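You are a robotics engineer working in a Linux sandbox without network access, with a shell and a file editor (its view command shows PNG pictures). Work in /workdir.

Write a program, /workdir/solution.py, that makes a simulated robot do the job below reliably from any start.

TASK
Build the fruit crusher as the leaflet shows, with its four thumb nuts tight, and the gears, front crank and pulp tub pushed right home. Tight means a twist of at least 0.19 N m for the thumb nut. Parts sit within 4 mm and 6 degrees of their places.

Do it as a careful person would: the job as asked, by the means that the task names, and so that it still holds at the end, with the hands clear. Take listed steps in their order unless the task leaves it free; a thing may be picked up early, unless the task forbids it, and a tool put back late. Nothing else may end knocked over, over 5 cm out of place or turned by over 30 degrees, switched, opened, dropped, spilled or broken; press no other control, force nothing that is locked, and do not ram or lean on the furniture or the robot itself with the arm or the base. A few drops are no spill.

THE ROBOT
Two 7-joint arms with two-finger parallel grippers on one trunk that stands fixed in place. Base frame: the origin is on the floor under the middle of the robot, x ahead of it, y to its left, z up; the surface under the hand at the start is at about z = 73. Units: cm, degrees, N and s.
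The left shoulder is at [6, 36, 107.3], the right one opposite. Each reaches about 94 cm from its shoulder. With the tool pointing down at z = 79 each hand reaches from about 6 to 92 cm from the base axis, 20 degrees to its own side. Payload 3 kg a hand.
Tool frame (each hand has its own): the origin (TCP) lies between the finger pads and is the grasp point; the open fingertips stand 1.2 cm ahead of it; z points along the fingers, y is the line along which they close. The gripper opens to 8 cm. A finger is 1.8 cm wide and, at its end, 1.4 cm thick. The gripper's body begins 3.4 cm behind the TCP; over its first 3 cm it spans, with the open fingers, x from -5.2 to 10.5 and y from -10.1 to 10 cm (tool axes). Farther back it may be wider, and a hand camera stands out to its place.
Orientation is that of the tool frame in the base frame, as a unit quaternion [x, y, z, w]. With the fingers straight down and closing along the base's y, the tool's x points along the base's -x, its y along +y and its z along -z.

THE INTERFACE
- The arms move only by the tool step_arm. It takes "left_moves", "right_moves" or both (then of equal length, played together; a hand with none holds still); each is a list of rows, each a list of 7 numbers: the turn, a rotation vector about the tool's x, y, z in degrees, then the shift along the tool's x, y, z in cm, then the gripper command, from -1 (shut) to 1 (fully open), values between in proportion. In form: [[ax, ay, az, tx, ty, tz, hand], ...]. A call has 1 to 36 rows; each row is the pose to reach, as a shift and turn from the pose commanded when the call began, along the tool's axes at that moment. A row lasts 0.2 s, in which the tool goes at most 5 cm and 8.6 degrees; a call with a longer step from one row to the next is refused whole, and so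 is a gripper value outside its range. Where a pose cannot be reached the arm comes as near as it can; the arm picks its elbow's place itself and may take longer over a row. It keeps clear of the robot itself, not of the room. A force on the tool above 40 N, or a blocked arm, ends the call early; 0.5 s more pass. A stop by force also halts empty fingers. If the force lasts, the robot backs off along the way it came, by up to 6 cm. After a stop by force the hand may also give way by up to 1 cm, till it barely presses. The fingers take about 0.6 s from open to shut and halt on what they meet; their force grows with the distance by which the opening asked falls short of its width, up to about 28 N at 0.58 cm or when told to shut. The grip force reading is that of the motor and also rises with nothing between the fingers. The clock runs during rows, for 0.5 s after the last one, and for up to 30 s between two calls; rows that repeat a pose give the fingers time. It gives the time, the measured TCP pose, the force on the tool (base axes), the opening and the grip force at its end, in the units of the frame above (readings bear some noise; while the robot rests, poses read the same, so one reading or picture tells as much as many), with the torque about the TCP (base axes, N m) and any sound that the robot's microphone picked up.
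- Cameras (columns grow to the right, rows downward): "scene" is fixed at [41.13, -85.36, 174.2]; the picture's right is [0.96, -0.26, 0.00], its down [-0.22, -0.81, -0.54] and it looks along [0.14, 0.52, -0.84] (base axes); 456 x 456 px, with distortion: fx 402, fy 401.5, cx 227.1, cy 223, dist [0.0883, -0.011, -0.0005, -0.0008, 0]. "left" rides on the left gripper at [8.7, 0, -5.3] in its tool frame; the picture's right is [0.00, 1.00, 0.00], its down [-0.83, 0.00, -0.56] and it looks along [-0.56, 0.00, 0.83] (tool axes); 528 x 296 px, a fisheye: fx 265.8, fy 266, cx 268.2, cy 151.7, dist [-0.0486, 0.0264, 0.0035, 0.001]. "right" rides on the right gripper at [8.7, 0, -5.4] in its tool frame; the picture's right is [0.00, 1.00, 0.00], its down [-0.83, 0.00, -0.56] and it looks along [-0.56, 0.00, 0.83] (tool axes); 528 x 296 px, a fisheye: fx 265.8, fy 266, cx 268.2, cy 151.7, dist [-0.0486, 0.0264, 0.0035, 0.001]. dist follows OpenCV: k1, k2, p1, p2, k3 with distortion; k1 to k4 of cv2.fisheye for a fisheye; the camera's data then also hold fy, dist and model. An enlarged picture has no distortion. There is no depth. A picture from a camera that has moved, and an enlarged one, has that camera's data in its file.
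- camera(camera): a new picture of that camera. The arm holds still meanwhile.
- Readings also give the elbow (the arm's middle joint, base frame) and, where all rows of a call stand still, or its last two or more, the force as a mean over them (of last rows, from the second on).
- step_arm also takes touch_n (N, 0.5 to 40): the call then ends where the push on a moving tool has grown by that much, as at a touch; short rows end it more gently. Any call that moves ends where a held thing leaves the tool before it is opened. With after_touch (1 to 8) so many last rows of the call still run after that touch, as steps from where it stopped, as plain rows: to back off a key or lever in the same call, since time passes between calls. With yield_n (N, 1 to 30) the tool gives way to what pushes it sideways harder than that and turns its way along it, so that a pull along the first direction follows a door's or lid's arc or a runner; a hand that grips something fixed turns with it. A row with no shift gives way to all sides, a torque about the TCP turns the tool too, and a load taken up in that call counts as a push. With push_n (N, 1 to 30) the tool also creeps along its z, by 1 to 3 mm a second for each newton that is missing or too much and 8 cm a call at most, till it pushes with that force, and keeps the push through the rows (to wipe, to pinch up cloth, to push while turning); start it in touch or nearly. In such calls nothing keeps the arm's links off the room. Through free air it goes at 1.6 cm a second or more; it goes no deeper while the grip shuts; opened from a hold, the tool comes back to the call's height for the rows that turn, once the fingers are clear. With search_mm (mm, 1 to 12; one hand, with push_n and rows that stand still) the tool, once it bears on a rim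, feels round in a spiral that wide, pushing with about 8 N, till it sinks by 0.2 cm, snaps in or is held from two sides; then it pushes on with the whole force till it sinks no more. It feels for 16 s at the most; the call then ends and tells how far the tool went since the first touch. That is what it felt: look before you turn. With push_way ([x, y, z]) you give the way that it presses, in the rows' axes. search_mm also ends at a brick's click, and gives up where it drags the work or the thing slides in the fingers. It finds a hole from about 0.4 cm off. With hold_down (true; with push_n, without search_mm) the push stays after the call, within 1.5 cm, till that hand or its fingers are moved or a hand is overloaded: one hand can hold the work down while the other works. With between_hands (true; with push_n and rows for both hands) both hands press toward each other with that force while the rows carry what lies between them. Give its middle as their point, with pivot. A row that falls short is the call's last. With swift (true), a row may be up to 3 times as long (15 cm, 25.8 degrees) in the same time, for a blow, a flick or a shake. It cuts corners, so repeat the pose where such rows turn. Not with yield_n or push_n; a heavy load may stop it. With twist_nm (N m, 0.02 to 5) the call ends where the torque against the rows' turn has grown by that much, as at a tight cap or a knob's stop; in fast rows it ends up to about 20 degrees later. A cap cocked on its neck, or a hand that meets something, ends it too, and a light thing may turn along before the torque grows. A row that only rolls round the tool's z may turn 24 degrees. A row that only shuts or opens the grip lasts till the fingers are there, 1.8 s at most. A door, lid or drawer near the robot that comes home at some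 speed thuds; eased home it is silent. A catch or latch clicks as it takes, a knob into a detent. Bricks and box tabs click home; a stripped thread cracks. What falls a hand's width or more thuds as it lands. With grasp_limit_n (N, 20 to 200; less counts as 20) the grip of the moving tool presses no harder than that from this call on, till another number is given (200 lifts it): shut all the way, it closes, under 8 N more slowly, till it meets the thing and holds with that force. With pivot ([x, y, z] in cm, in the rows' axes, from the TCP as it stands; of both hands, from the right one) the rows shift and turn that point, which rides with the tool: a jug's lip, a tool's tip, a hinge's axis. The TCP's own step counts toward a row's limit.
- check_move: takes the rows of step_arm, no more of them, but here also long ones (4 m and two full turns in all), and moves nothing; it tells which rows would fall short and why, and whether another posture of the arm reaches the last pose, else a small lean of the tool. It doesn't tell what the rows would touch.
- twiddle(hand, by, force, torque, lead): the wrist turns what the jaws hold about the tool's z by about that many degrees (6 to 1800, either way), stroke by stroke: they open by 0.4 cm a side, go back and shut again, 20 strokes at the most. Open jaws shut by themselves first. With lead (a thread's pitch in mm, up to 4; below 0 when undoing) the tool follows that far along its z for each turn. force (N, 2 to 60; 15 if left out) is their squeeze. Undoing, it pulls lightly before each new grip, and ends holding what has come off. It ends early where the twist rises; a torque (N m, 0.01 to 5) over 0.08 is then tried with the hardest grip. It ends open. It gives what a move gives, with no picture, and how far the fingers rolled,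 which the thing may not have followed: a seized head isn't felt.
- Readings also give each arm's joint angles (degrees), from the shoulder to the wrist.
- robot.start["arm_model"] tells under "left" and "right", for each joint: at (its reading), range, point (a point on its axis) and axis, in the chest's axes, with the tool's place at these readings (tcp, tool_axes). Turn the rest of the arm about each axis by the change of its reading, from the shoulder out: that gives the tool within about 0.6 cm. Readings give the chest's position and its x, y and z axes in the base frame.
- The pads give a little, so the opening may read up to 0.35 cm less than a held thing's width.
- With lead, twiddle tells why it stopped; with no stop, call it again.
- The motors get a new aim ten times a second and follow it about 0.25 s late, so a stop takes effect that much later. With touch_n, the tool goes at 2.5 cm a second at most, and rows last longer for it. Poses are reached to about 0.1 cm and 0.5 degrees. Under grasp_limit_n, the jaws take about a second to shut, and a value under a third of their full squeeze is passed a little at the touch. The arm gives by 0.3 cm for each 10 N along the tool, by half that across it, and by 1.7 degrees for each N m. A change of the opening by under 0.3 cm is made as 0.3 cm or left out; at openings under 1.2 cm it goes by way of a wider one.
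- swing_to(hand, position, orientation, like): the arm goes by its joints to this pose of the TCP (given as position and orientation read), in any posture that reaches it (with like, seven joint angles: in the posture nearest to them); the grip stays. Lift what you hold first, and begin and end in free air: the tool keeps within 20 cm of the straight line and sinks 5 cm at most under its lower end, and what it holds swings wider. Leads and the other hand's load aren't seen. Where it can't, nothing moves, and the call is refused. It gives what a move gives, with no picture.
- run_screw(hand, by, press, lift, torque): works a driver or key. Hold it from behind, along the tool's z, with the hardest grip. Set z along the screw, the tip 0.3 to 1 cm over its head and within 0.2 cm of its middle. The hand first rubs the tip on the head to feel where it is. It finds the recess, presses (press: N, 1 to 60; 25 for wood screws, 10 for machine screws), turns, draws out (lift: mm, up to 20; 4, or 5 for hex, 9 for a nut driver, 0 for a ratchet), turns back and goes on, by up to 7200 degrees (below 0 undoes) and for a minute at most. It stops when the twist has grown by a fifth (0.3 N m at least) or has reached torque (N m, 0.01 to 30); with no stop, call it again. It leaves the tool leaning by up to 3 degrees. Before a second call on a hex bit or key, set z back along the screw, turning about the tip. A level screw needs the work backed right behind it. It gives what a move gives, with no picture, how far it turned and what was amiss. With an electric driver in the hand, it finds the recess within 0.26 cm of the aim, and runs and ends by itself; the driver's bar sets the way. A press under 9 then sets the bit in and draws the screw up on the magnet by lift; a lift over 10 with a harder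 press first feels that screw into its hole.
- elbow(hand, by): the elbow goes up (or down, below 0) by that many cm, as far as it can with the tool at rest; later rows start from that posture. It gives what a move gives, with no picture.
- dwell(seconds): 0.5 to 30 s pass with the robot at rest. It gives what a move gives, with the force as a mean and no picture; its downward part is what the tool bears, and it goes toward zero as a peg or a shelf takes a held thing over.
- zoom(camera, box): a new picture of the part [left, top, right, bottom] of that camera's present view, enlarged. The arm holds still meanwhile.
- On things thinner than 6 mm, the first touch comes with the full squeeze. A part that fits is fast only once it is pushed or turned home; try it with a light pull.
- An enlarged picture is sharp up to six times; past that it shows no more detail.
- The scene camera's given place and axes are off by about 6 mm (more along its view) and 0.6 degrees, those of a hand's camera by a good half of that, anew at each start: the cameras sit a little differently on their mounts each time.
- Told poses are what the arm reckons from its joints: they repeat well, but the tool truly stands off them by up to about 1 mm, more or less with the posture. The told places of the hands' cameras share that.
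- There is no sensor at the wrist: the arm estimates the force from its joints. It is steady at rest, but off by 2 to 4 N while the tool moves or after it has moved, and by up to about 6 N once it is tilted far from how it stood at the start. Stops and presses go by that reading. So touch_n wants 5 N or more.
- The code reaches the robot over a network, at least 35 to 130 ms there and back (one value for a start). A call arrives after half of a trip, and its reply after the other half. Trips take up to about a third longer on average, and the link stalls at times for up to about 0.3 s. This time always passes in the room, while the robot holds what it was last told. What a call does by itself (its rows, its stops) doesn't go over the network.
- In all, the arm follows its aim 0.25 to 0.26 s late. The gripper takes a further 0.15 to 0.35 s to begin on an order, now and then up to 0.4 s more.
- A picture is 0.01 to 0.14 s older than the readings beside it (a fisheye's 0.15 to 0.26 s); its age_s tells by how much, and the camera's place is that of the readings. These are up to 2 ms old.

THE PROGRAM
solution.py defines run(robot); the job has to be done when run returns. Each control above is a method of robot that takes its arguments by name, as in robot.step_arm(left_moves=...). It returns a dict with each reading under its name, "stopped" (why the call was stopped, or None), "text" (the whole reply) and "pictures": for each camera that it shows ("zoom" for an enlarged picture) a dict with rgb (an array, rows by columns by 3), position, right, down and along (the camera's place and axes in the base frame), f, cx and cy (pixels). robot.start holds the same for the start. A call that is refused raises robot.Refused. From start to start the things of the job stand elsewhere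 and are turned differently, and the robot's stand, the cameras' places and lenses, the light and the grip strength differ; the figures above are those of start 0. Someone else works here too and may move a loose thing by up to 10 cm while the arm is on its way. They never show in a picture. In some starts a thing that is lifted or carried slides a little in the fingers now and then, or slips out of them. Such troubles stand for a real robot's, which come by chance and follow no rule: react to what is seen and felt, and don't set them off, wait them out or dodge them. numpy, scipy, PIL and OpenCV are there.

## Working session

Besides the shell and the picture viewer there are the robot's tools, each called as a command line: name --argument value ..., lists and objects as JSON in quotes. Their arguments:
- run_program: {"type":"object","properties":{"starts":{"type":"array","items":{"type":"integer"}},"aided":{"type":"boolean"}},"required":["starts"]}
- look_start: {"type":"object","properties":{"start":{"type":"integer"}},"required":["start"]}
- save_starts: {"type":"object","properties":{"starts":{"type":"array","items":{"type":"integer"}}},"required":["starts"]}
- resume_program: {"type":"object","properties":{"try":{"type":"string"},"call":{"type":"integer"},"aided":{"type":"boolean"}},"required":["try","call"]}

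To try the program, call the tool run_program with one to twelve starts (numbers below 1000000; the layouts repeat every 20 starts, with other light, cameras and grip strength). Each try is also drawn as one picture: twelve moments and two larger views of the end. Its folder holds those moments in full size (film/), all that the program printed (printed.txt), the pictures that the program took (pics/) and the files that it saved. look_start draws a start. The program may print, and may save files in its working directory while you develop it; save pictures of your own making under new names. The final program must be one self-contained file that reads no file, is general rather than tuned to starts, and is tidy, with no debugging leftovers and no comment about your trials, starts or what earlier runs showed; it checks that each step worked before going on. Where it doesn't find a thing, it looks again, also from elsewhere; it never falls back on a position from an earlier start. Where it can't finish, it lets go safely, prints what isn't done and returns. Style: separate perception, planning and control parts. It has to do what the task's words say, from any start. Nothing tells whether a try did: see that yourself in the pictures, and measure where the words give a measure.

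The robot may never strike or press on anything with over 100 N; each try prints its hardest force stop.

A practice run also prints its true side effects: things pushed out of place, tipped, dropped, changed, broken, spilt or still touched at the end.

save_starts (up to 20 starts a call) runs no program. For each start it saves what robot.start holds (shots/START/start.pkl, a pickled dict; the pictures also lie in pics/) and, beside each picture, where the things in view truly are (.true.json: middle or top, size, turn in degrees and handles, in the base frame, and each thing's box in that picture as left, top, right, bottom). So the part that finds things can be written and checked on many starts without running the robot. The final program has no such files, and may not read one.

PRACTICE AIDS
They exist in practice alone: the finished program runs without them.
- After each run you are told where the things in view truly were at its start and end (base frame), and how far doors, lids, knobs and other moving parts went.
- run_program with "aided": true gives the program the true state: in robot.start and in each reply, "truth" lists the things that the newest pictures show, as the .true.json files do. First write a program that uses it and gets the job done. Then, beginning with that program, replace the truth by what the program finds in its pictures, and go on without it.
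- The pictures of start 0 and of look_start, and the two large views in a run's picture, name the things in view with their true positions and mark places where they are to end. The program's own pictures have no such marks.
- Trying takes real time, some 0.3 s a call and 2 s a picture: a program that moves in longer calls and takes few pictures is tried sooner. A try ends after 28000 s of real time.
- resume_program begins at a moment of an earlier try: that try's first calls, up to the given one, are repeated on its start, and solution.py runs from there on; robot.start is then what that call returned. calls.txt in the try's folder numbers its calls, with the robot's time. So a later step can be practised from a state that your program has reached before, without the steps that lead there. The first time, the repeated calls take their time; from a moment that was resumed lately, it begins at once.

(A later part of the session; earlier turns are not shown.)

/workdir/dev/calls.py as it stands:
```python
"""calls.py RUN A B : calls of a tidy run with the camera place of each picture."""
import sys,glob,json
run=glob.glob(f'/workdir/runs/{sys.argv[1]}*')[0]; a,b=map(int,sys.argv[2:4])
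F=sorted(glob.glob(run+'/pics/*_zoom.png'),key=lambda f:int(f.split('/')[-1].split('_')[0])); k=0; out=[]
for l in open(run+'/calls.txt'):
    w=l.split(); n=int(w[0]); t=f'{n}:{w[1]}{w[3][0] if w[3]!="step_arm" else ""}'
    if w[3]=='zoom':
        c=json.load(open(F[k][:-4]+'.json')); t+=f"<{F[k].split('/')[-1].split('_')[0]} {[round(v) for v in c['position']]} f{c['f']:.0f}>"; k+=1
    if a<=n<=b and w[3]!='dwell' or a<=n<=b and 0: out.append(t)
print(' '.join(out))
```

run_program --starts '[324,325,326,327,329,330,331,332]'

```text
start 324: the program ran to its end; ended at 2010 s after 699 calls; force stops 0; side effects: none; picture: runs/064_start324/film.png
truly, at the start (base frame, cm): bearing block middle [37.3, 7.4, 74.3], turned 177.0 degrees; bearing block middle [56.3, 18.0, 74.3], turned 141.0 degrees; bearing block middle [49.8, 18.3, 74.3], turned -130.0 degrees; bearing block middle [55.3, 4.9, 74.3], turned -123.0 degrees; fluted roller middle [58.3, -49.8, 76.6], turned 10.0 degrees; gear middle [47.3, -52.3, 77.1], turned -1.0 degrees; keeper bar middle [41.2, -12.1, 73.5], turned 23.0 degrees; fluted roller middle [66.6, -48.4, 76.6], turned -170.0 degrees; gear middle [47.2, -57.7, 77.1], turned -1.0 degrees; keeper bar middle [50.2, -30.3, 73.5], turned 78.0 degrees; crank middle [42.9, -40.1, 74.1], turned 0.0 degrees; hopper middle [55.2, 33.0, 76.9], turned -111.0 degrees; pulp tub middle [69.5, 4.6, 75.5], turned -104.0 degrees; thumb nut middle [41.6, 23.0, 74.6], turned -38.0 degrees; thumb nut middle [44.7, 18.2, 74.6], turned -88.0 degrees; thumb nut middle [40.0, 12.7, 74.6], turned 161.0 degrees
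truly, at the end (base frame, cm): bearing block middle [57.4, -9.4, 84.2], turned 90.0 degrees; bearing block middle [62.6, -9.4, 84.2], turned 90.0 degrees; bearing block middle [57.4, -20.6, 84.2], turned -90.0 degrees; bearing block middle [62.6, -20.6, 84.2], turned -90.0 degrees; fluted roller middle [57.4, -16.6, 84.5], turned 180.0 degrees; gear middle [62.6, -22.6, 84.5], turned 0.0 degrees; keeper bar middle [60.0, -9.4, 86.0], turned -90.0 degrees; fluted roller middle [62.6, -16.6, 84.5], turned 0.0 degrees; gear middle [57.4, -22.6, 84.5], turned -180.0 degrees; keeper bar middle [60.1, -20.6, 86.0], turned 89.0 degrees; crank middle [57.4, -27.3, 81.1], turned -103.0 degrees; hopper middle [60.1, -15.1, 91.4], turned -90.0 degrees; pulp tub middle [58.4, -15.1, 77.1], turned -90.0 degrees; thumb nut middle [68.5, -9.4, 88.1], turned -45.0 degrees; thumb nut middle [51.5, -9.4, 88.1], turned -103.0 degrees; thumb nut middle [51.5, -20.6, 88.1], turned 115.0 degrees
rear right thumb nut: the part slipped out of the fingers
The fruit crusher is built.

start 325: the program ran to its end; ended at 1950 s after 653 calls; force stops 0; side effects: none; picture: runs/064_start325/film.png
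truly, at the start (base frame, cm): bearing block middle [56.1, 17.1, 74.3], turned -124.0 degrees; bearing block middle [46.8, 22.7, 74.3], turned 125.0 degrees; bearing block middle [40.3, -16.4, 74.3], turned 150.0 degrees; bearing block middle [43.2, 7.4, 74.3], turned 9.0 degrees; fluted roller middle [55.4, -51.7, 76.6], turned 13.0 degrees; gear middle [37.0, -51.0, 77.1], turned -6.0 degrees; keeper bar middle [34.3, -16.2, 73.5], turned -6.0 degrees; fluted roller middle [63.5, -49.9, 76.6], turned -167.0 degrees; gear middle [36.5, -56.4, 77.1], turned -6.0 degrees; keeper bar middle [50.4, -30.6, 73.5], turned -96.0 degrees; crank middle [41.1, -40.8, 74.1], turned 10.0 degrees; hopper middle [63.4, 33.3, 76.9], turned -79.0 degrees; pulp tub middle [61.3, 2.4, 75.5], turned -91.0 degrees; thumb nut middle [43.5, 15.8, 74.6], turned -78.0 degrees; thumb nut middle [39.7, 21.2, 74.6], turned 17.0 degrees; thumb nut middle [38.6, 15.3, 74.6], turned -92.0 degrees
truly, at the end (base frame, cm): bearing block middle [57.6, -20.6, 84.2], turned 90.0 degrees; bearing block middle [57.6, -9.4, 84.2], turned 90.0 degrees; bearing block middle [52.4, -20.6, 84.2], turned -90.0 degrees; bearing block middle [52.4, -9.4, 84.2], turned 90.0 degrees; fluted roller middle [52.4, -16.6, 84.5], turned 180.0 degrees; gear middle [57.5, -22.6, 84.5], turned 0.0 degrees; keeper bar middle [55.1, -9.3, 86.0], turned -90.0 degrees; fluted roller middle [57.5, -16.6, 84.5], turned 0.0 degrees; gear middle [52.4, -22.6, 84.5], turned 180.0 degrees; keeper bar middle [55.0, -20.5, 86.0], turned -90.0 degrees; crank middle [52.3, -27.2, 81.0], turned 179.0 degrees; hopper middle [55.0, -15.0, 91.4], turned -90.0 degrees; pulp tub middle [53.4, -15.0, 77.1], turned -90.0 degrees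; thumb nut middle [46.5, -9.4, 88.1], turned -86.0 degrees; thumb nut middle [63.5, -9.4, 88.1], turned 3.0 degrees; thumb nut middle [63.5, -20.6, 88.1], turned -101.0 degrees
The fruit crusher is built.

start 326: the program ran to its end; ended at 2242 s after 664 calls; force stops 0; side effects: none; picture: runs/064_start326/film.png
truly, at the start (base frame, cm): bearing block middle [58.7, 13.2, 74.3], turned 118.0 degrees; bearing block middle [56.9, -0.2, 74.3], turned -1.0 degrees; bearing block middle [54.2, 6.5, 74.3], turned 158.0 degrees; bearing block middle [52.6, 34.9, 74.3], turned -97.0 degrees; fluted roller middle [63.3, -45.4, 76.6], turned 2.0 degrees; gear middle [52.7, -53.3, 77.1], turned 5.0 degrees; keeper bar middle [42.1, -19.0, 73.5], turned 2.0 degrees; fluted roller middle [71.7, -45.2, 76.6], turned -178.0 degrees; gear middle [53.2, -58.7, 77.1], turned 5.0 degrees; keeper bar middle [47.4, -16.3, 73.5], turned -4.0 degrees; crank middle [50.6, -33.7, 74.1], turned 9.0 degrees; hopper middle [78.9, 26.2, 76.9], turned -167.0 degrees; pulp tub middle [73.3, 6.8, 75.5], turned -176.0 degrees; thumb nut middle [59.4, 20.5, 74.6], turned 10.0 degrees; thumb nut middle [46.7, 23.4, 74.6], turned -65.0 degrees; thumb nut middle [48.8, 11.0, 74.6], turned -63.0 degrees
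truly, at the end (base frame, cm): bearing block middle [62.4, -9.4, 84.2], turned 90.0 degrees; bearing block middle [62.4, -20.6, 84.2], turned -90.0 degrees; bearing block middle [67.5, -20.6, 84.2], turned 90.0 degrees; bearing block middle [67.6, -9.4, 84.2], turned -90.0 degrees; fluted roller middle [62.4, -16.6, 84.5], turned 180.0 degrees; gear middle [67.5, -22.6, 84.5], turned 0.0 degrees; keeper bar middle [64.9, -9.5, 86.0], turned 90.0 degrees; fluted roller middle [67.5, -16.6, 84.5], turned 0.0 degrees; gear middle [62.4, -22.6, 84.5], turned 180.0 degrees; keeper bar middle [64.9, -20.7, 86.0], turned 90.0 degrees; crank middle [62.4, -27.3, 81.1], turned -86.0 degrees; hopper middle [64.9, -15.1, 91.4], turned 90.0 degrees; pulp tub middle [63.4, -15.1, 77.1], turned -90.0 degrees; thumb nut middle [56.5, -9.4, 88.1], turned 5.0 degrees; thumb nut middle [73.5, -9.4, 88.1], turned -68.0 degrees; thumb nut middle [73.5, -20.6, 88.1], turned -76.0 degrees
rear right bearing block: the block is not where it was
The fruit crusher is built.

start 327: the program ran to its end; ended at 2202 s after 742 calls; force stops 0; side effects: none; picture: runs/064_start327/film.png
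truly, at the start (base frame, cm): bearing block middle [46.4, 28.6, 74.3], turned 60.0 degrees; bearing block middle [35.9, 35.9, 74.3], turned 144.0 degrees; bearing block middle [34.2, -3.1, 74.3], turned -7.0 degrees; bearing block middle [67.7, 7.8, 74.3], turned 34.0 degrees; fluted roller middle [49.5, -44.2, 76.6], turned 5.0 degrees; gear middle [37.6, -44.7, 77.1], turned 8.0 degrees; keeper bar middle [27.7, -11.4, 73.5], turned 16.0 degrees; fluted roller middle [57.8, -43.6, 76.6], turned -175.0 degrees; gear middle [38.3, -50.1, 77.1], turned 8.0 degrees; keeper bar middle [54.3, -26.4, 73.5], turned -101.0 degrees; crank middle [35.6, -30.7, 74.1], turned -3.0 degrees; hopper middle [67.3, 29.6, 76.9], turned 157.0 degrees; pulp tub middle [47.3, 10.1, 75.5], turned -112.0 degrees; thumb nut middle [42.3, 37.5, 74.6], turned -79.0 degrees; thumb nut middle [36.2, 22.9, 74.6], turned -84.0 degrees; thumb nut middle [31.4, 21.9, 74.6], turned 78.0 degrees
truly, at the end (base frame, cm): bearing block middle [47.4, -4.4, 84.2], turned 90.0 degrees; bearing block middle [52.6, -4.4, 84.2], turned 90.0 degrees; bearing block middle [47.4, -15.6, 84.2], turned -90.0 degrees; bearing block middle [52.6, -15.6, 84.2], turned 90.0 degrees; fluted roller middle [52.6, -11.6, 84.5], turned 0.0 degrees; gear middle [52.6, -17.6, 84.5], turned 0.0 degrees; keeper bar middle [50.0, -4.5, 86.0], turned 90.0 degrees; fluted roller middle [47.4, -11.6, 84.5], turned 180.0 degrees; gear middle [47.4, -17.6, 84.5], turned -180.0 degrees; keeper bar middle [50.0, -15.6, 86.0], turned -90.0 degrees; crank middle [47.3, -22.3, 81.1], turned -138.0 degrees; hopper middle [50.0, -10.0, 91.4], turned 90.0 degrees; pulp tub middle [48.4, -10.1, 77.1], turned -90.0 degrees; thumb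 nut middle [58.5, -4.4, 88.1], turned -83.0 degrees; thumb nut middle [41.5, -4.4, 88.1], turned -160.0 degrees; thumb nut middle [58.5, -15.6, 88.1], turned 73.0 degrees
rear roller: the roller won't go in
left keeper bar: the part slipped out of the fingers
rear gear: the part slipped out of the fingers
The fruit crusher is built.

start 329: the program ran to its end; ended at 2155 s after 709 calls; force stops 0; side effects: none; picture: runs/064_start329/film.png
truly, at the start (base frame, cm): bearing block middle [51.4, 19.3, 74.3], turned -52.0 degrees; bearing block middle [47.3, 45.9, 74.3], turned 57.0 degrees; bearing block middle [32.6, 40.1, 74.3], turned -47.0 degrees; bearing block middle [33.6, -12.9, 74.3], turned -15.0 degrees; fluted roller middle [54.9, -35.1, 76.6], turned -14.0 degrees; gear middle [36.9, -41.8, 77.1], turned -10.0 degrees; keeper bar middle [31.3, 1.7, 73.5], turned -6.0 degrees; fluted roller middle [63.0, -37.2, 76.6], turned 166.0 degrees; gear middle [35.9, -47.1, 77.1], turned -10.0 degrees; keeper bar middle [50.5, -18.9, 73.5], turned 72.0 degrees; crank middle [38.7, -30.8, 74.1], turned 4.0 degrees; hopper middle [62.5, 37.8, 76.9], turned 41.0 degrees; pulp tub middle [67.5, 16.9, 75.5], turned -90.0 degrees; thumb nut middle [38.3, 39.1, 74.6], turned -91.0 degrees; thumb nut middle [41.2, 15.7, 74.6], turned 169.0 degrees; thumb nut middle [47.3, 12.1, 74.6], turned -99.0 degrees
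truly, at the end (base frame, cm): bearing block middle [57.6, -10.6, 84.2], turned -90.0 degrees; bearing block middle [57.6, 0.6, 84.2], turned 90.0 degrees; bearing block middle [52.4, 0.6, 84.2], turned -90.0 degrees; bearing block middle [52.4, -10.6, 84.2], turned -90.0 degrees; fluted roller middle [57.6, -6.6, 84.5], turned 0.0 degrees; gear middle [57.6, -12.6, 84.5], turned 0.0 degrees; keeper bar middle [55.0, 0.6, 86.0], turned -90.0 degrees; fluted roller middle [52.4, -6.6, 84.5], turned 180.0 degrees; gear middle [52.4, -12.6, 84.6], turned 180.0 degrees; keeper bar middle [55.0, -10.6, 86.0], turned 90.0 degrees; crank middle [52.3, -17.2, 81.1], turned -169.0 degrees; hopper middle [54.9, -5.0, 91.4], turned 90.0 degrees; pulp tub middle [53.4, -5.0, 77.1], turned -90.0 degrees; thumb nut middle [63.5, 0.6, 88.1], turned -163.0 degrees; thumb nut middle [46.5, 0.6, 88.1], turned 164.0 degrees; thumb nut middle [63.5, -10.6, 88.1], turned -103.0 degrees
rear left thumb nut: the part slipped out of the fingers
rear right thumb nut: the part slipped out of the fingers
The fruit crusher is built.

start 330: the program ran to its end; ended at 1841 s after 631 calls; force stops 0; side effects: none; picture: runs/064_start330/film.png
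truly, at the start (base frame, cm): bearing block middle [45.8, 46.9, 74.3], turned 55.0 degrees; bearing block middle [51.2, 28.9, 74.3], turned 49.0 degrees; bearing block middle [44.4, 31.7, 74.3], turned -9.0 degrees; bearing block middle [38.2, 11.0, 74.3], turned 81.0 degrees; fluted roller middle [52.5, -34.7, 76.6], turned 8.0 degrees; gear middle [37.3, -40.6, 77.1], turned -2.0 degrees; keeper bar middle [34.4, -11.6, 73.5], turned -1.0 degrees; fluted roller middle [60.8, -33.5, 76.6], turned -172.0 degrees; gear middle [37.2, -46.0, 77.1], turned -2.0 degrees; keeper bar middle [40.5, -7.8, 73.5], turned -166.0 degrees; crank middle [40.4, -28.6, 74.1], turned -17.0 degrees; hopper middle [67.7, 35.2, 76.9], turned -120.0 degrees; pulp tub middle [53.5, 17.6, 75.5], turned -96.0 degrees; thumb nut middle [32.7, 37.2, 74.6], turned -94.0 degrees; thumb nut middle [38.4, 29.0, 74.6], turned -21.0 degrees; thumb nut middle [41.4, 23.8, 74.6], turned -146.0 degrees
truly, at the end (base frame, cm): bearing block middle [57.6, 0.6, 84.2], turned 90.0 degrees; bearing block middle [57.6, -10.6, 84.2], turned 90.0 degrees; bearing block middle [52.4, 0.6, 84.2], turned -90.0 degrees; bearing block middle [52.4, -10.6, 84.2], turned 90.0 degrees; fluted roller middle [52.4, -6.6, 84.5], turned 180.0 degrees; gear middle [57.6, -12.6, 84.5], turned 0.0 degrees; keeper bar middle [55.0, 0.5, 86.0], turned 90.0 degrees; fluted roller middle [57.6, -6.6, 84.5], turned 0.0 degrees; gear middle [52.4, -12.6, 84.5], turned 180.0 degrees; keeper bar middle [55.0, -10.6, 86.0], turned -90.0 degrees; crank middle [52.5, -17.2, 81.0], turned 1.0 degrees; hopper middle [55.0, -5.0, 91.4], turned -90.0 degrees; pulp tub middle [53.4, -4.9, 77.1], turned -90.0 degrees; thumb nut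 middle [63.5, 0.6, 88.1], turned 172.0 degrees; thumb nut middle [46.5, 0.6, 88.1], turned -43.0 degrees; thumb nut middle [63.5, -10.6, 88.1], turned -158.0 degrees
The fruit crusher is built.

start 331: the program ran to its end; ended at 1851 s after 778 calls; force stops 0; side effects: gr bearing on the floor; picture: runs/064_start331/film.png
truly, at the start (base frame, cm): bearing block middle [46.9, 18.8, 74.3], turned -132.0 degrees; bearing block middle [53.6, 41.0, 74.3], turned 71.0 degrees; bearing block middle [44.1, 40.3, 74.3], turned -112.0 degrees; bearing block middle [51.3, 31.2, 74.3], turned -122.0 degrees; fluted roller middle [59.9, -33.9, 76.6], turned -2.0 degrees; gear middle [44.2, -43.5, 77.1], turned -32.0 degrees; keeper bar middle [36.3, -10.5, 73.5], turned -2.0 degrees; fluted roller middle [68.2, -34.2, 76.6], turned 178.0 degrees; gear middle [41.4, -48.1, 77.1], turned -32.0 degrees; keeper bar middle [53.7, -20.2, 73.5], turned -88.0 degrees; crank middle [41.7, -31.3, 74.1], turned -1.0 degrees; hopper middle [62.9, 30.4, 76.9], turned 90.0 degrees; pulp tub middle [66.9, 13.7, 75.5], turned -88.0 degrees; thumb nut middle [39.7, 34.4, 74.6], turned -83.0 degrees; thumb nut middle [53.0, 15.1, 74.6], turned -126.0 degrees; thumb nut middle [38.8, 20.5, 74.6], turned 17.0 degrees
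truly, at the end (base frame, cm): bearing block middle [-13.1, 26.5, 1.6], turned 5.0 degrees; bearing block middle [62.6, -10.6, 84.2], turned -90.0 degrees; bearing block middle [62.6, 0.5, 84.2], turned -90.0 degrees; bearing block middle [57.4, 0.6, 84.2], turned -90.0 degrees; fluted roller middle [59.9, -33.9, 76.6], turned -2.0 degrees; gear middle [44.2, -43.5, 77.1], turned -32.0 degrees; keeper bar middle [36.3, -10.5, 73.5], turned -2.0 degrees; fluted roller middle [68.2, -34.2, 76.6], turned 178.0 degrees; gear middle [41.4, -48.1, 77.1], turned -32.0 degrees; keeper bar middle [53.7, -20.2, 73.5], turned -88.0 degrees; crank middle [41.7, -31.3, 74.1], turned -1.0 degrees; hopper middle [62.9, 30.4, 76.9], turned 90.0 degrees; pulp tub middle [66.9, 13.7, 75.5], turned -88.0 degrees; thumb nut middle [39.7, 34.4, 74.6], turned -83.0 degrees; thumb nut middle [53.0, 15.1, 74.6], turned -126.0 degrees; thumb nut middle [38.8, 20.5, 74.6], turned 17.0 degrees
front left bearing block: the part slipped out of the fingers
front left bearing block: the part slipped out of the fingers
front left bearing block: the part slipped out of the fingers
front right bearing block: the part slipped out of the fingers
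front right bearing block: no block can be found
front right bearing block: no block can be found
Not done: front right bearing block, rear roller, front roller, left keeper bar, right keeper bar, rear left thumb nut, front left thumb nut, rear right thumb nut, front right thumb nut, rear gear, front gear, crank, crank straight down, hopper, pulp tub

start 332: the program ran to its end; ended at 2013 s after 708 calls; force stops 0; side effects: none; picture: runs/064_start332/film.png
truly, at the start (base frame, cm): bearing block middle [33.9, 26.7, 74.3], turned 3.0 degrees; bearing block middle [40.6, 38.3, 74.3], turned 12.0 degrees; bearing block middle [63.7, 2.9, 74.3], turned 171.0 degrees; bearing block middle [62.2, -9.2, 74.3], turned 88.0 degrees; fluted roller middle [42.8, -37.8, 76.6], turned 5.0 degrees; gear middle [30.0, -42.5, 77.1], turned 19.0 degrees; keeper bar middle [47.1, -21.1, 73.5], turned -93.0 degrees; fluted roller middle [51.2, -37.0, 76.6], turned -175.0 degrees; gear middle [31.7, -47.6, 77.1], turned 19.0 degrees; keeper bar middle [26.6, -3.5, 73.5], turned 7.0 degrees; crank middle [30.0, -24.8, 74.1], turned -15.0 degrees; hopper middle [54.7, 36.3, 76.9], turned -122.0 degrees; pulp tub middle [41.7, 14.4, 75.5], turned -66.0 degrees; thumb nut middle [34.7, 38.5, 74.6], turned -106.0 degrees; thumb nut middle [27.1, 27.8, 74.6], turned -147.0 degrees; thumb nut middle [26.5, 19.5, 74.6], turned -69.0 degrees
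truly, at the end (base frame, cm): bearing block middle [47.6, 0.6, 84.2], turned 90.0 degrees; bearing block middle [42.4, -10.6, 84.2], turned 90.0 degrees; bearing block middle [42.4, 0.6, 84.2], turned 90.0 degrees; bearing block middle [47.6, -10.6, 84.2], turned 90.0 degrees; fluted roller middle [42.4, -6.6, 84.5], turned 180.0 degrees; keeper bar middle [45.1, -10.6, 86.0], turned -90.0 degrees; fluted roller middle [47.6, -6.6, 84.5], turned 0.0 degrees; gear middle [42.4, -12.6, 84.6], turned 180.0 degrees; keeper bar middle [45.0, 0.6, 86.0], turned 90.0 degrees; crank middle [42.4, -17.3, 81.1], turned -62.0 degrees; hopper middle [45.0, -5.1, 91.4], turned -90.0 degrees; pulp tub middle [43.4, -5.2, 77.1], turned -90.0 degrees; thumb nut middle [53.5, 0.6, 88.1], turned -108.0 degrees; thumb nut middle [36.5, 0.6, 88.1], turned -171.0 degrees; thumb nut middle [53.5, -10.6, 88.1], turned -77.0 degrees; thumb nut middle [36.5, -10.6, 88.1], turned 167.0 degrees
The fruit crusher is built.
```

```bash
cd /workdir; python3 dev/calls.py 064_start331 84 420 | fold -w 3500 | head -3; ls runs/064_start331/film
```

```text
84:144.9 85:146.0 86:147.3 87:149.2 89:150.3z<107 [36, 44, 85] f739> 90:154.1 91:157.1 92:159.6 94:160.7z<113 [54, 1, 95] f646> 95:162.5 97:163.6z<116 [54, 1, 94] f580> 98:165.0 99:167.5 100:169.9 101:171.5 102:173.7 104:174.8z<124 [54, 1, 98] f774> 105:178.9 106:182.4 107:183.6e 108:187.8 109:191.9 110:193.1e 112:194.2z<134 [50, 15, 90] f1086> 113:195.7 114:198.4 115:199.6 116:200.8 117:202.8 119:203.8z<142 [52, 14, 88] f747> 120:206.1 122:208.8 123:211.8 125:212.9z<148 [40, 8, 118] f471> 126:224.1 128:225.2z<152 [44, 16, 100] f1154> 129:228.0 131:229.1z<155 [52, 8, 97] f1151> 132:233.3 134:234.4z<158 [35, 21, 97] f1152> 135:252.7 136:256.5 137:257.7e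 138:261.5 140:262.6z<165 [53, 39, 90] f1050> 141:264.2 142:266.8 143:268.4 144:269.7 145:271.6 147:272.7z<173 [52, 36, 88] f718> 148:277.1 150:279.8 151:284.0 153:285.1z<180 [41, 15, 120] f472> 154:298.5 156:299.6z<184 [45, 33, 100] f1151> 157:302.4 159:303.5z<187 [38, 23, 97] f1154> 160:307.8 162:308.9z<190 [39, 45, 97] f1154> 163:329.5 165:330.6z<194 [36, 37, 87] f1081> 166:332.2 167:334.7 168:336.3 169:337.6 170:339.5 172:340.6z<201 [36, 37, 85] f742> 173:345.6 174:346.3 175:353.1 176:354.0 177:356.2 179:357.3z<209 [44, 22, 88] f1085> 180:360.9 181:363.8 182:364.9e 183:368.9 184:372.6 186:373.7z<217 [35, 13, 88] f1086> 187:375.3 188:377.8 189:379.0 190:380.2 191:382.0 193:384.7 194:386.9 195:389.7 196:390.8e 198:391.9z<229 [42, 10, 120] f471> 199:405.2 201:406.3z<233 [44, 11, 100] f1150> 202:409.1 204:410.2z<236 [52, 3, 97] f1151> 205:414.5 207:415.6z<239 [35, 17, 97] f1151> 208:440.1 209:443.6 211:444.7z<244 [54, 32, 90] f1052> 212:446.3 213:449.1 214:450.9 215:452.1 216:454.1 218:455.2z<251 [57, 33, 88] f727> 219:458.6 220:459.3 221:465.9 222:467.0 223:469.2 225:470.3z<259 [47, 24, 90] f1056> 226:473.4 228:474.4z<262 [48, 17, 88] f1088> 229:476.0 230:478.6 231:479.7 232:481.0 233:482.9 235:484.0z<269 [48, 17, 85] f744> 236:489.1 237:491.2 238:492.5e 240:493.6z<275 [66, 1, 95] f652> 241:495.6 243:496.6z<278 [66, 1, 94] f599> 244:498.2 245:500.7 246:503.1 247:504.5 248:506.7 250:507.7z<285 [66, 1, 98] f792> 251:518.3 252:522.2 253:525.6 254:529.0 256:530.1z<292 [50, 22, 88] f1022> 257:531.8 258:534.3 259:536.0 260:537.2 261:539.2 263:540.3z<299 [50, 22, 85] f700> 264:543.2 265:544.0 266:550.5 267:551.6 268:553.8 270:554.9z<307 [44, 21, 87] f1014> 271:558.4 272:561.5 273:565.5 274:569.3 276:570.4z<313 [35, 13, 88] f1085> 277:571.9 278:574.6 279:575.8 280:577.0 281:579.0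 283:580.1z<321 [35, 13, 85] f744> 284:584.1 285:587.3 286:589.4 288:590.5z<326 [54, -11, 95] f651> 289:592.5 291:593.5z<329 [54, -11, 94] f586> 292:594.9 293:597.3 294:599.6 295:600.8 296:602.9 298:604.0z<336 [54, -11, 98] f781> 299:611.5 301:612.6z<340 [41, 13, 88] f1100> 302:614.1 303:616.6 304:618.3 305:619.5 306:621.5 308:622.6z<347 [41, 13, 86] f754> 309:624.7 311:627.4 312:629.6 313:630.9e 315:632.0z<354 [37, 8, 119] f471> 316:642.0 318:643.1z<357 [46, 14, 120] f471> 319:654.3 321:655.4z<361 [41, 18, 120] f471> 322:664.0 324:665.1z<364 [45, -11, 120] f472> 325:674.7 327:675.8z<367 [45, -30, 104] f1150> 328:678.6 330:679.7z<370 [41, -41, 101] f1151> 331:683.9 333:685.0z<373 [37, -20, 101] f1150> 334:696.5 336:697.6z<377 [43, -28, 120] f472> 337:706.6 339:707.7z<380 [49, -42, 120] f471> 340:716.6 342:717.7z<383 [63, -42, 119] f471> 343:723.2 345:724.3z<386 [65, -31, 116] f471> 346:731.9 348:733.0z<389 [58, -16, 116] f472> 349:744.5 350:745.5e 351:748.8 352:751.8 354:752.9z<396 [65, 18, 119] f470> 355:761.6 357:762.8z
<399 [63, 40, 119] f471> 358:764.8 360:765.9z<402 [49, 41, 120] f471> 361:767.9 363:769.0z<405 [47, 22, 120] f472> 364:777.8 366:778.9z<408 [43, 5, 120] f472> 367:789.0 369:790.1z<412 [69, 6, 119] f471> 370:798.9 371:802.2 372:805.7 373:808.9 375:810.0z<418 [59, -7, 102] f1157> 376:812.6 378:813.7z<421 [66, -15, 101] f1151> 379:817.9 381:819.0z<424 [56, 4, 100] f1152> 382:824.1 384:825.2z<427 [57, 13, 107] f472> 385:829.8 387:830.9z<431 [47, 40, 120] f471> 388:833.9 390:835.0z<434 [56, 11, 119] f472> 391:841.9 393:843.0z<437 [47, 0, 120] f472> 394:853.6 396:854.7z<440 [50, -13, 102] f1154> 397:857.5 399:858.6z<443 [50, -25, 99] f1152> 400:862.8 402:863.9z<446 [40, -6, 99] f1154> 403:871.0 405:872.0z<449 [49, -12, 120] f471> 406:880.6 408:881.7z<453 [45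, -30, 120] f471> 409:891.7 411:892.8z<456 [40, -44, 102] f1155> 412:895.6 414:896.6z<459 [32, -53, 99] f1152> 415:900.9 417:901.9z<462 [37, -32, 99] f1150> 418:917.2 420:918.3z<465 [50, -46, 120] f470>
00_0s.png
01_37s.png
02_77s.png
03_168s.png
04_267s.png
05_405s.png
06_580s.png
07_831s.png
08_1096s.png
09_1373s.png
10_1632s.png
11_1851s.png
```

View /workdir/runs/064_start331/film.png

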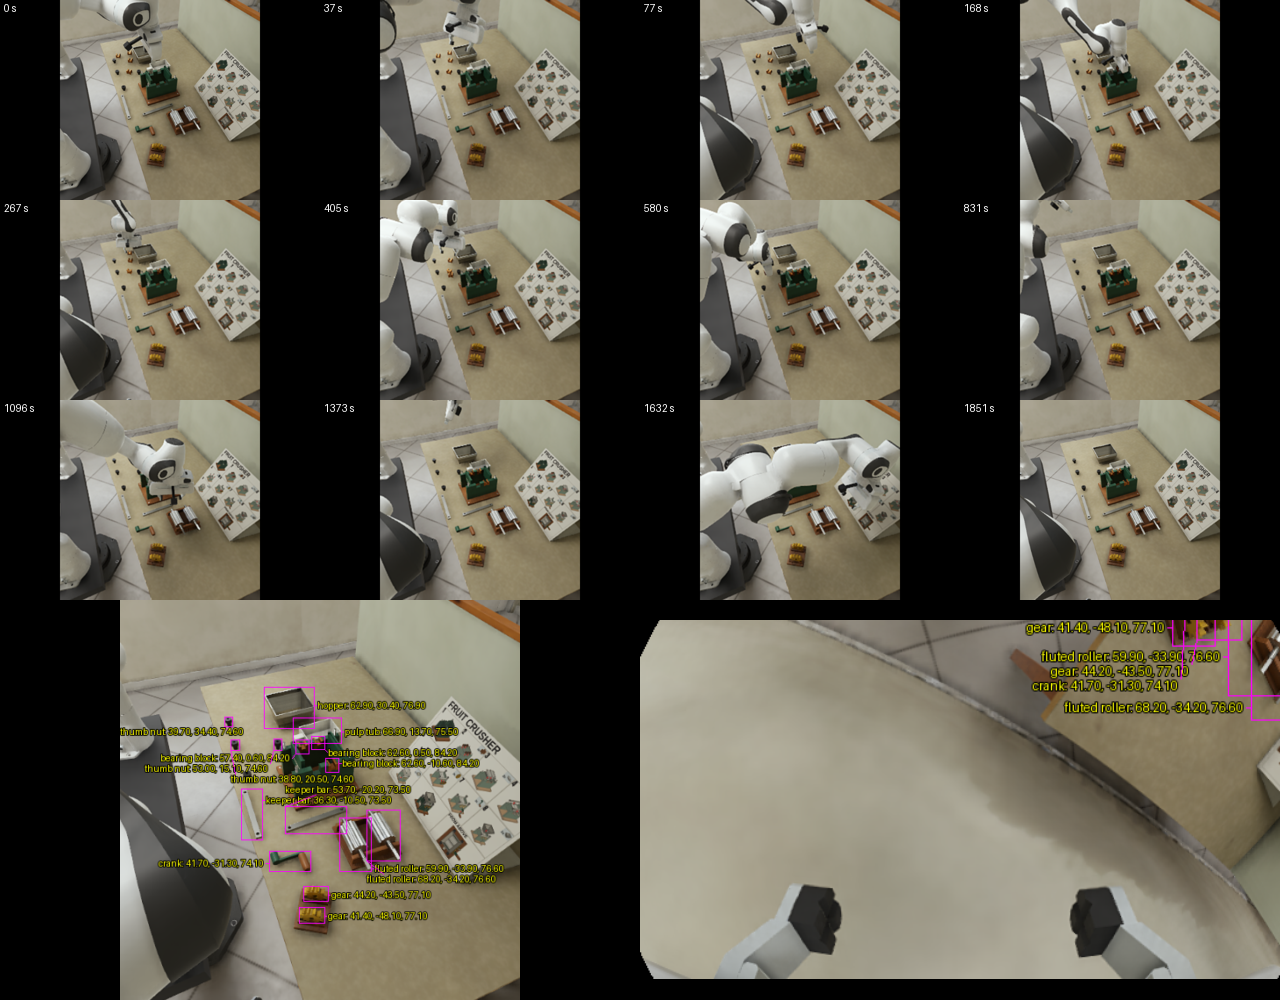

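```bash
cd /workdir && cat > solution.py <<'EOF'
import numpy as np
def tell(tag, r):
    print(tag, 't', r.get('time'), 'R', r['right_position'], r['right_orientation'], r['right_gripper_width'], r['right_grasp_force'], 'stopped', r['stopped'])
    for t in r.get('truth') or []:
        if 'block' in t['name'] or 'nut' in t['name']:
            print('   ', t['name'], t['centre'])
def run(robot):
    print(robot.start['text'][:900])
    tell('start', robot.start)
    tell('scene', robot.camera(camera='scene'))
    tell('hand', robot.camera(camera='right'))
    robot.dwell(seconds=1)
    tell('scene', robot.camera(camera='scene'))
EOF
```

```text
(no output)
```

resume_program --try "064_start331" --call 309 --aided true

```text
start 331: the program crashed; ended at 625 s after 1 calls; force stops 0; side effects: gr bearing on the floor; picture: runs/065_start331/film.png
truly, at the start (base frame, cm): bearing block middle [46.9, 18.8, 74.3], turned -132.0 degrees; bearing block middle [53.6, 41.0, 74.3], turned 71.0 degrees; bearing block middle [44.1, 40.3, 74.3], turned -112.0 degrees; bearing block middle [51.3, 31.2, 74.3], turned -122.0 degrees; fluted roller middle [59.9, -33.9, 76.6], turned -2.0 degrees; gear middle [44.2, -43.5, 77.1], turned -32.0 degrees; keeper bar middle [36.3, -10.5, 73.5], turned -2.0 degrees; fluted roller middle [68.2, -34.2, 76.6], turned 178.0 degrees; gear middle [41.4, -48.1, 77.1], turned -32.0 degrees; keeper bar middle [53.7, -20.2, 73.5], turned -88.0 degrees; crank middle [41.7, -31.3, 74.1], turned -1.0 degrees; hopper middle [62.9, 30.4, 76.9], turned 90.0 degrees; pulp tub middle [66.9, 13.7, 75.5], turned -88.0 degrees; thumb nut middle [39.7, 34.4, 74.6], turned -83.0 degrees; thumb nut middle [53.0, 15.1,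 74.6], turned -126.0 degrees; thumb nut middle [38.8, 20.5, 74.6], turned 17.0 degrees
truly, at the end (base frame, cm): bearing block middle [22.2, 24.9, 56.9], turned -123.0 degrees; bearing block middle [62.6, -10.6, 84.2], turned -90.0 degrees; bearing block middle [62.6, 0.5, 84.2], turned -90.0 degrees; bearing block middle [57.4, 0.6, 84.2], turned -90.0 degrees; fluted roller middle [59.9, -33.9, 76.6], turned -2.0 degrees; gear middle [44.2, -43.5, 77.1], turned -32.0 degrees; keeper bar middle [36.3, -10.5, 73.5], turned -2.0 degrees; fluted roller middle [68.2, -34.2, 76.6], turned 178.0 degrees; gear middle [41.4, -48.1, 77.1], turned -32.0 degrees; keeper bar middle [53.7, -20.2, 73.5], turned -88.0 degrees; crank middle [41.7, -31.3, 74.1], turned -1.0 degrees; hopper middle [62.9, 30.4, 76.9], turned 90.0 degrees; pulp tub middle [66.9, 13.7, 75.5], turned -88.0 degrees; thumb nut middle [39.7, 34.4, 74.6], turned -83.0 degrees; thumb nut middle [53.0, 15.1, 74.6], turned -126.0 degrees; thumb nut middle [38.8, 20.5, 74.6], turned 17.0 degrees
time: 624.7
left_position: [20.12, 75.93, 111.77]
left_orientation: [-0.499, 0.867, 0.001, 0.002]
left_force: [0.8, -0.2, 1.1]
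left_moment: [-0.34, -0.11, -0.12]
left_gripper_width: 4.1
left_grasp_force: 0.0
left_joint angles: [-40.5, -26.7, -26.5, 136.0, -12.4, 68.5, -0.2]
left_elbow: [-2.19, 33.91, 138.78]
right_position: [44.0, 16.94, 87.47]
right_orientation: [-0.396, 0.918, 0.0, 0.006]
right_force: [0.3, 0.9, 0.2]
right_moment: [-0.12, 0.18, -0.01]
right_gripper_width: 2.96
right_grasp_force: 0.1
right_joint angles: [29.1, 35.1, 27.9, 103.8, -22.3, 46.0, 21.6]
right_elbow: [25.2, -20.9, 128.98]
right joints allow a turn about the tool's z of: [140.0, -250.0]
chest position: [0.01, -0.01, 107.31]
chest axes: [[1.0, 0.0, 0.0], [0.0, 1.0, 0.0], [0.0, 0.0, 1.0]]
heard: thud
stopped in row 6 (right hand): the held thing left the tool; the commanded pose is now the measured one
start t 624.7 R [44.0, 16.94, 87.47] [-0.396, 0.918, 0.0, 0.006] 2.96 0.1 stopped stopped in row 6 (right hand): the held thing left the tool; the commanded pose is now the measured one
    bearing block [26.2, 24.6, 68.1]
    bearing block [62.6, -10.6, 84.2]
    bearing block [62.6, 0.5, 84.2]
    bearing block [57.4, 0.6, 84.2]
    thumb nut [39.7, 34.4, 74.6]
    thumb nut [53.0, 15.1, 74.6]
    thumb nut [38.8, 20.5, 74.6]
Traceback (most recent call last):
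  File "solution.py", line 10, in run
    tell('scene', robot.camera(camera='scene'))
    ~~~~^^^^^^^^^^^^^^^^^^^^^^^^^^^^^^^^^^^^^^^
  File "solution.py", line 3, in tell
    print(tag, 't', r.get('time'), 'R', r['right_position'], r['right_orientation'], r['right_gripper_width'], r['right_grasp_force'], 'stopped', r['stopped'])
                                        ~^^^^^^^^^^^^^^^^^^
KeyError: 'right_position'
```

```bash
cd /workdir && cp dev/final_6.py solution.py; cat runs/0[3-6]*/printed.txt | grep -v "^\[" | grep -h ": " | sed 's/^[^:]*: //' | grep -v "^[0-9 \[-]" | cut -c1-70 | sort | uniq -c | sort -rn | head -24; grep -h "slipped out" runs/0[3-6]*/printed.txt | grep -v SETBACK | sed 's/: .*//; s/^\(front\|rear\|left\|right\) //; s/^\(left\|right\) //' | sort | uniq -c | sort -rn
```

```text
     99 the part slipped out of the fingers
     48 own drop
     18 something is in the hand's way
     16 no block can be brought to its place
     15 the jaws missed the block
     14 the block is not where it was
     13 no gear can be found
     12 no hopper can be found
     10 no nut can be brought to its place
     10 no crank can be brought to its place
      9 the nut is not tight on its bar
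      8 the jaws missed the nut
      7 the left arm fell short 
      6 the nut is not where it was
      6 the jaws missed the tub
      6 the bar droops in the fingers
      6 no tub can be brought to its place
      5 no nut can be found
      5 no bar can be brought to its place
      4 the nut sits askew in the fingers
      4 no block can be found
      4 front right bearing block, rear roller, front roller, left keeper bar,
      3 the jaws missed the bar
      3 the crank is not where it was
     46 bearing block
     13 crank
     12 thumb nut
     11 gear
     10 keeper bar
      6 hopper
      3 the part slipped out of the fingers
      1 pulp tub
```

```bash
cd /workdir && cat dev/slips2.py; grep -n "lowering(" src/*.py; cat src/34_scene.py | sed -n 1,75p
```

```text
"""For tidy runs: where the hand stopped at each slip and where the part was found, relative to the frame."""
import sys,glob,json,re,numpy as np
FR=[(60,-20),(60,-15),(45,-10),(60,-10),(60,-15),(55,-15),(65,-15),(50,-10),(55,-5),(55,-5),(55,-5),(60,-5),(45,-5),(60,-25),(55,-10),(60,-20),(60,-5),(75,-15),(45,-25),(65,-25)]
for run in sorted(sum((glob.glob(f'/workdir/runs/{p}*') for p in sys.argv[1:]),[])):
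    T=[l for l in open(run+'/printed.txt').read().split('\n') if ': ' in l and not l.startswith('Not')]
    if not any('slipped' in t for t in T): continue
    fr=np.array(FR[int(run.split('start')[1])%20])
    F=sorted(glob.glob(run+'/pics/*_zoom.json'),key=lambda f:int(f.split('/')[-1].split('_')[0])); C=[];k=0
    for l in open(run+'/calls.txt'):
        w=l.split(); c=None
        if w[3]=='zoom': c=json.load(open(F[k])); k+=1
        C.append((float(w[1]),w[3],c))
    rec=[i for i in range(len(C)-1) if C[i][1]=='dwell' and C[i+1][1]!='zoom']
    def aim(c,z): p,a=np.array(c['position']),np.array(c['along']); return (p+a*(z-p[2])/a[2])[:2]-fr
    for t,i in zip(T,rec):
        if 'slipped' not in t or not re.search('block|nut|gear',t): continue
        j=max(j for j in range(i) if C[j][2]); pics=[c for _,_,c in C[i:] if c]
        near=next((c for c in pics[1:] if c['f']>1000 and c['position'][2]<90),None)
        def tcp(c): return (np.array(c['position'])+np.array(c['along'])*(c['position'][2]-74.5)/-c['along'][2])[:2]-fr
        a,b=aim(pics[0],73),tcp(near) if near else np.full(2,np.nan)
        print(run[-3:],re.sub('bearing |thumb ','',t.split(':')[0])[:17].ljust(17),f'f{C[j][2]["f"]:.0f}+{i-1-j}',f'{C[i-1][0]-C[i-2][0]:.1f}s from',tcp(C[j][2]).round().astype(int),'stop',a.round().astype(int),'next',b.round())
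src/42_plan.py:163:def lowering(pose):
src/42_plan.py:385:                first = onward and self.move(thing, thing.pose, AS_IT_LIES, grips, [lowering(pose)])
src/42_plan.py:412:                goals = [lowering(pose) for poses in spots for pose in poses]
src/42_plan.py:424:            goals = [lowering(pose) for pose in poses if gap(pose, thing.pose)[0] > 2 and suits(pose)]


def on_table(view, shape, pose, level, others):
    """Whether the table's colour shows round a body."""
    corners = apply(pose, shape.corners) * [1, 1, 0]
    outward = ring(0.8, level, 24)
    points = corners[np.argmax(outward @ corners.T, axis=1)] + outward
    pixels = view.project(points[view.in_sight(points, [(shape, pose), *others], 0.1)])
    return view.coloured("table", pixels).sum() > 0.3 * view.shows(pixels).sum()


def overlap(first, second):
    """Whether two bodies share a good part of the smaller one's ground."""
    small, large = sorted((ConvexHull(apply(pose, shape.corners)[:, :2])
                           for shape, pose in (first, second)), key=lambda hull: hull.volume)
    rim = small.points[small.vertices]
    return (outside_by(large, (rim + rim.mean(axis=0)) / 2) < 0).mean() > 0.25


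class Thing:
    def __init__(self, kind, pose):
        self.kind, self.shape, self.pose = kind, SHAPES[kind], pose
        self.fitted = kind == "frame"
        self.bore_known = self.missed_before = False

    @property
    def middle(self):
        return apply(self.pose, self.shape.middle)


class Scene:
    """What the robot believes to stand where."""

    def __init__(self):
        self.level = TABLE_Z
        self.things = []
        self.footprints = np.zeros((0, 2))

    @property
    def frame(self):
        return self.things[0].pose

    @property
    def ground(self):
        """The part of the table that is known to be there, since things have stood round it."""
        return ConvexHull(self.footprints)

    def add(self, kind, pose):
        self.things.append(Thing(kind, pose))
        self.footprints = np.vstack([self.footprints, apply(pose, SHAPES[kind].corners)[:, :2]])
        for load, place in RACK_LOADS.get(kind, ()):
            self.add(load, pose @ place)

    def move_frame(self, pose):
        """Takes a fresh measure of the frame; all that is fitted goes with it."""
        change = pose @ inverse(self.frame)
        for thing in self.things:
            if thing.fitted:
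                thing.pose = from_twist(to_twist(change @ thing.pose))

    def loose(self, *kinds):
        return [thing for thing in self.things if thing.kind in kinds and not thing.fitted]

    def fitted_at(self, kind, place):
        """The fitted part of a kind that lies nearest a place on the frame, if any is near."""
        for thing in self.things:
            near = gap(thing.pose, self.frame @ place)[0] < 3.5 or COUNTS.get(kind) == 1
            if thing.kind == kind and thing.fitted and near:
                return thing
        return None

    def bodies(self, *without):
        return [(thing.shape, thing.pose) for thing in self.things if thing not in without]

    def sightings(self, views, finder, most):
```

```bash
cd /workdir && grep -H "not where it was" runs/*/printed.txt | grep -v SETBACK | sed 's/runs\///; s/\/printed.txt//' | cut -c1-100; grep -h "slipped out" runs/*/printed.txt | grep -v SETBACK | wc -l; python3 dev/slips2.py 060 061 062 063 064 2>&1 | tail -50
```

```text
027_start132:rear right bearing block: the block is not where it was
029_start120:front right thumb nut: the nut is not where it was
029_start120:front right thumb nut: the nut is not where it was
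029_start120:front right thumb nut: the nut is not where it was
029_start120:front right thumb nut: the nut is not where it was
029_start120:front right thumb nut: the nut is not where it was
029_start120:front right thumb nut: the nut is not where it was
030_start145:front left bearing block: the block is not where it was
030_start145:rear right bearing block: the block is not where it was
030_start146:front right bearing block: the block is not where it was
030_start148:crank: the crank is not where it was
033_start162:rear right thumb nut: the nut is not where it was
033_start162:front right thumb nut: the nut is not where it was
033_start167:front right bearing block: the block is not where it was
037_start188:pulp tub: the tub is not where it was
037_start205:front right bearing block: the block is not where it was
041_start238:rear right thumb nut: the nut is not where it was
046_start240:front right bearing block: the block is not where it was
046_start240:front gear: the gear is not where it was
046_start241:front right thumb nut: the nut is not where it was
046_start245:front left bearing block: the block is not where it was
046_start246:pulp tub: the tub is not where it was
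048_start252:front right thumb nut: the nut is not where it was
048_start259:front right bearing block: the block is not where it was
048_start260:rear right thumb nut: the nut is not where it was
050_start272:front left bearing block: the block is not where it was
051_start284:crank: the crank is not where it was
052_start270:rear left bearing block: the block is not where it was
052_start275:rear right bearing block: the block is not where it was
054_start285:front left bearing block: the block is not where it was
054_start290:right keeper bar: the bar is not where it was
058_start297:hopper: the hopper is not where it was
062_start314:left keeper bar: the bar is not where it was
063_start316:crank: the crank is not where it was
063_start317:front right bearing block: the block is not where it was
064_start326:rear right bearing block: the block is not where it was
105
302 front left block  f734+1 2.0s from [-8 31] stop [-5 26] next [-11.  18.]
304 front left block  f738+1 1.3s from [-6 21] stop [-5 20] next [-4. 20.]
304 front right block f743+1 2.9s from [-13  27] stop [-4 11] next [-11.  13.]
304 rear gear         f664+1 4.2s from [-11 -37] stop [ 7 -1] next [-19.  23.]
304 front gear        f625+1 1.9s from [-14  20] stop [ 7 -1] next [-19.  23.]
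308 front right block f1078+5 1.6s from [-24   7] stop [-24   6] next [nan nan]
311 front right nut   f854+1 1.5s from [-21   9] stop [-20   8] next [-21.  10.]
323 rear right block  f1094+5 1.5s from [17 28] stop [18 28] next [17. 28.]
323 rear gear         f997+5 1.2s from [-14 -34] stop [ 7 -1] next [nan nan]
315 front left block  f742+1 4.7s from [-21  45] stop [-2  6] next [-12.  34.]
315 rear right block  f742+1 4.1s from [-13  15] stop [ 1 -2] next [-15.  14.]
316 rear left block   f740+1 4.1s from [-9 40] stop [3 7] next [-15.  15.]
316 rear left block   f1084+5 1.6s from [-15  15] stop [-16  16] next [22. 16.]
316 rear left block   f1100+5 1.6s from [23 16] stop [23 17] next [22. 16.]
316 front right block f746+1 1.7s from [-4 15] stop [-7 13] next [-15.  18.]
319 rear left block   f732+1 1.4s from [-19  45] stop [-15  43] next [ 1. 33.]
319 front right block f732+1 1.9s from [-15  45] stop [-11  40] next [nan nan]
324 rear right nut    f850+1 3.7s from [-20  28] stop [-1 16] next [-13.  18.]
327 rear gear         f994+5 1.6s from [ -9 -34] stop [ 7 -1] next [nan nan]
329 rear left nut     f1240+5 1.8s from [-18  43] stop [-17  44] next [-18.  43.]
329 rear right nut    f856+2 1.8s from [-18  21] stop [10  9] next [-8. 16.]
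331 front left block  f747+1 2.3s from [-12  22] stop [-13  23] next [-6. 47.]
331 front left block  f718+1 4.4s from [-7 44] stop [-16  18] next [-16.  39.]
331 front left block  f1086+5 1.8s from [-16  18] stop [-16  18] next [-9. 36.]
331 front right block f754+1 2.1s from [-14  23] stop [-16  22] next [nan nan]
```

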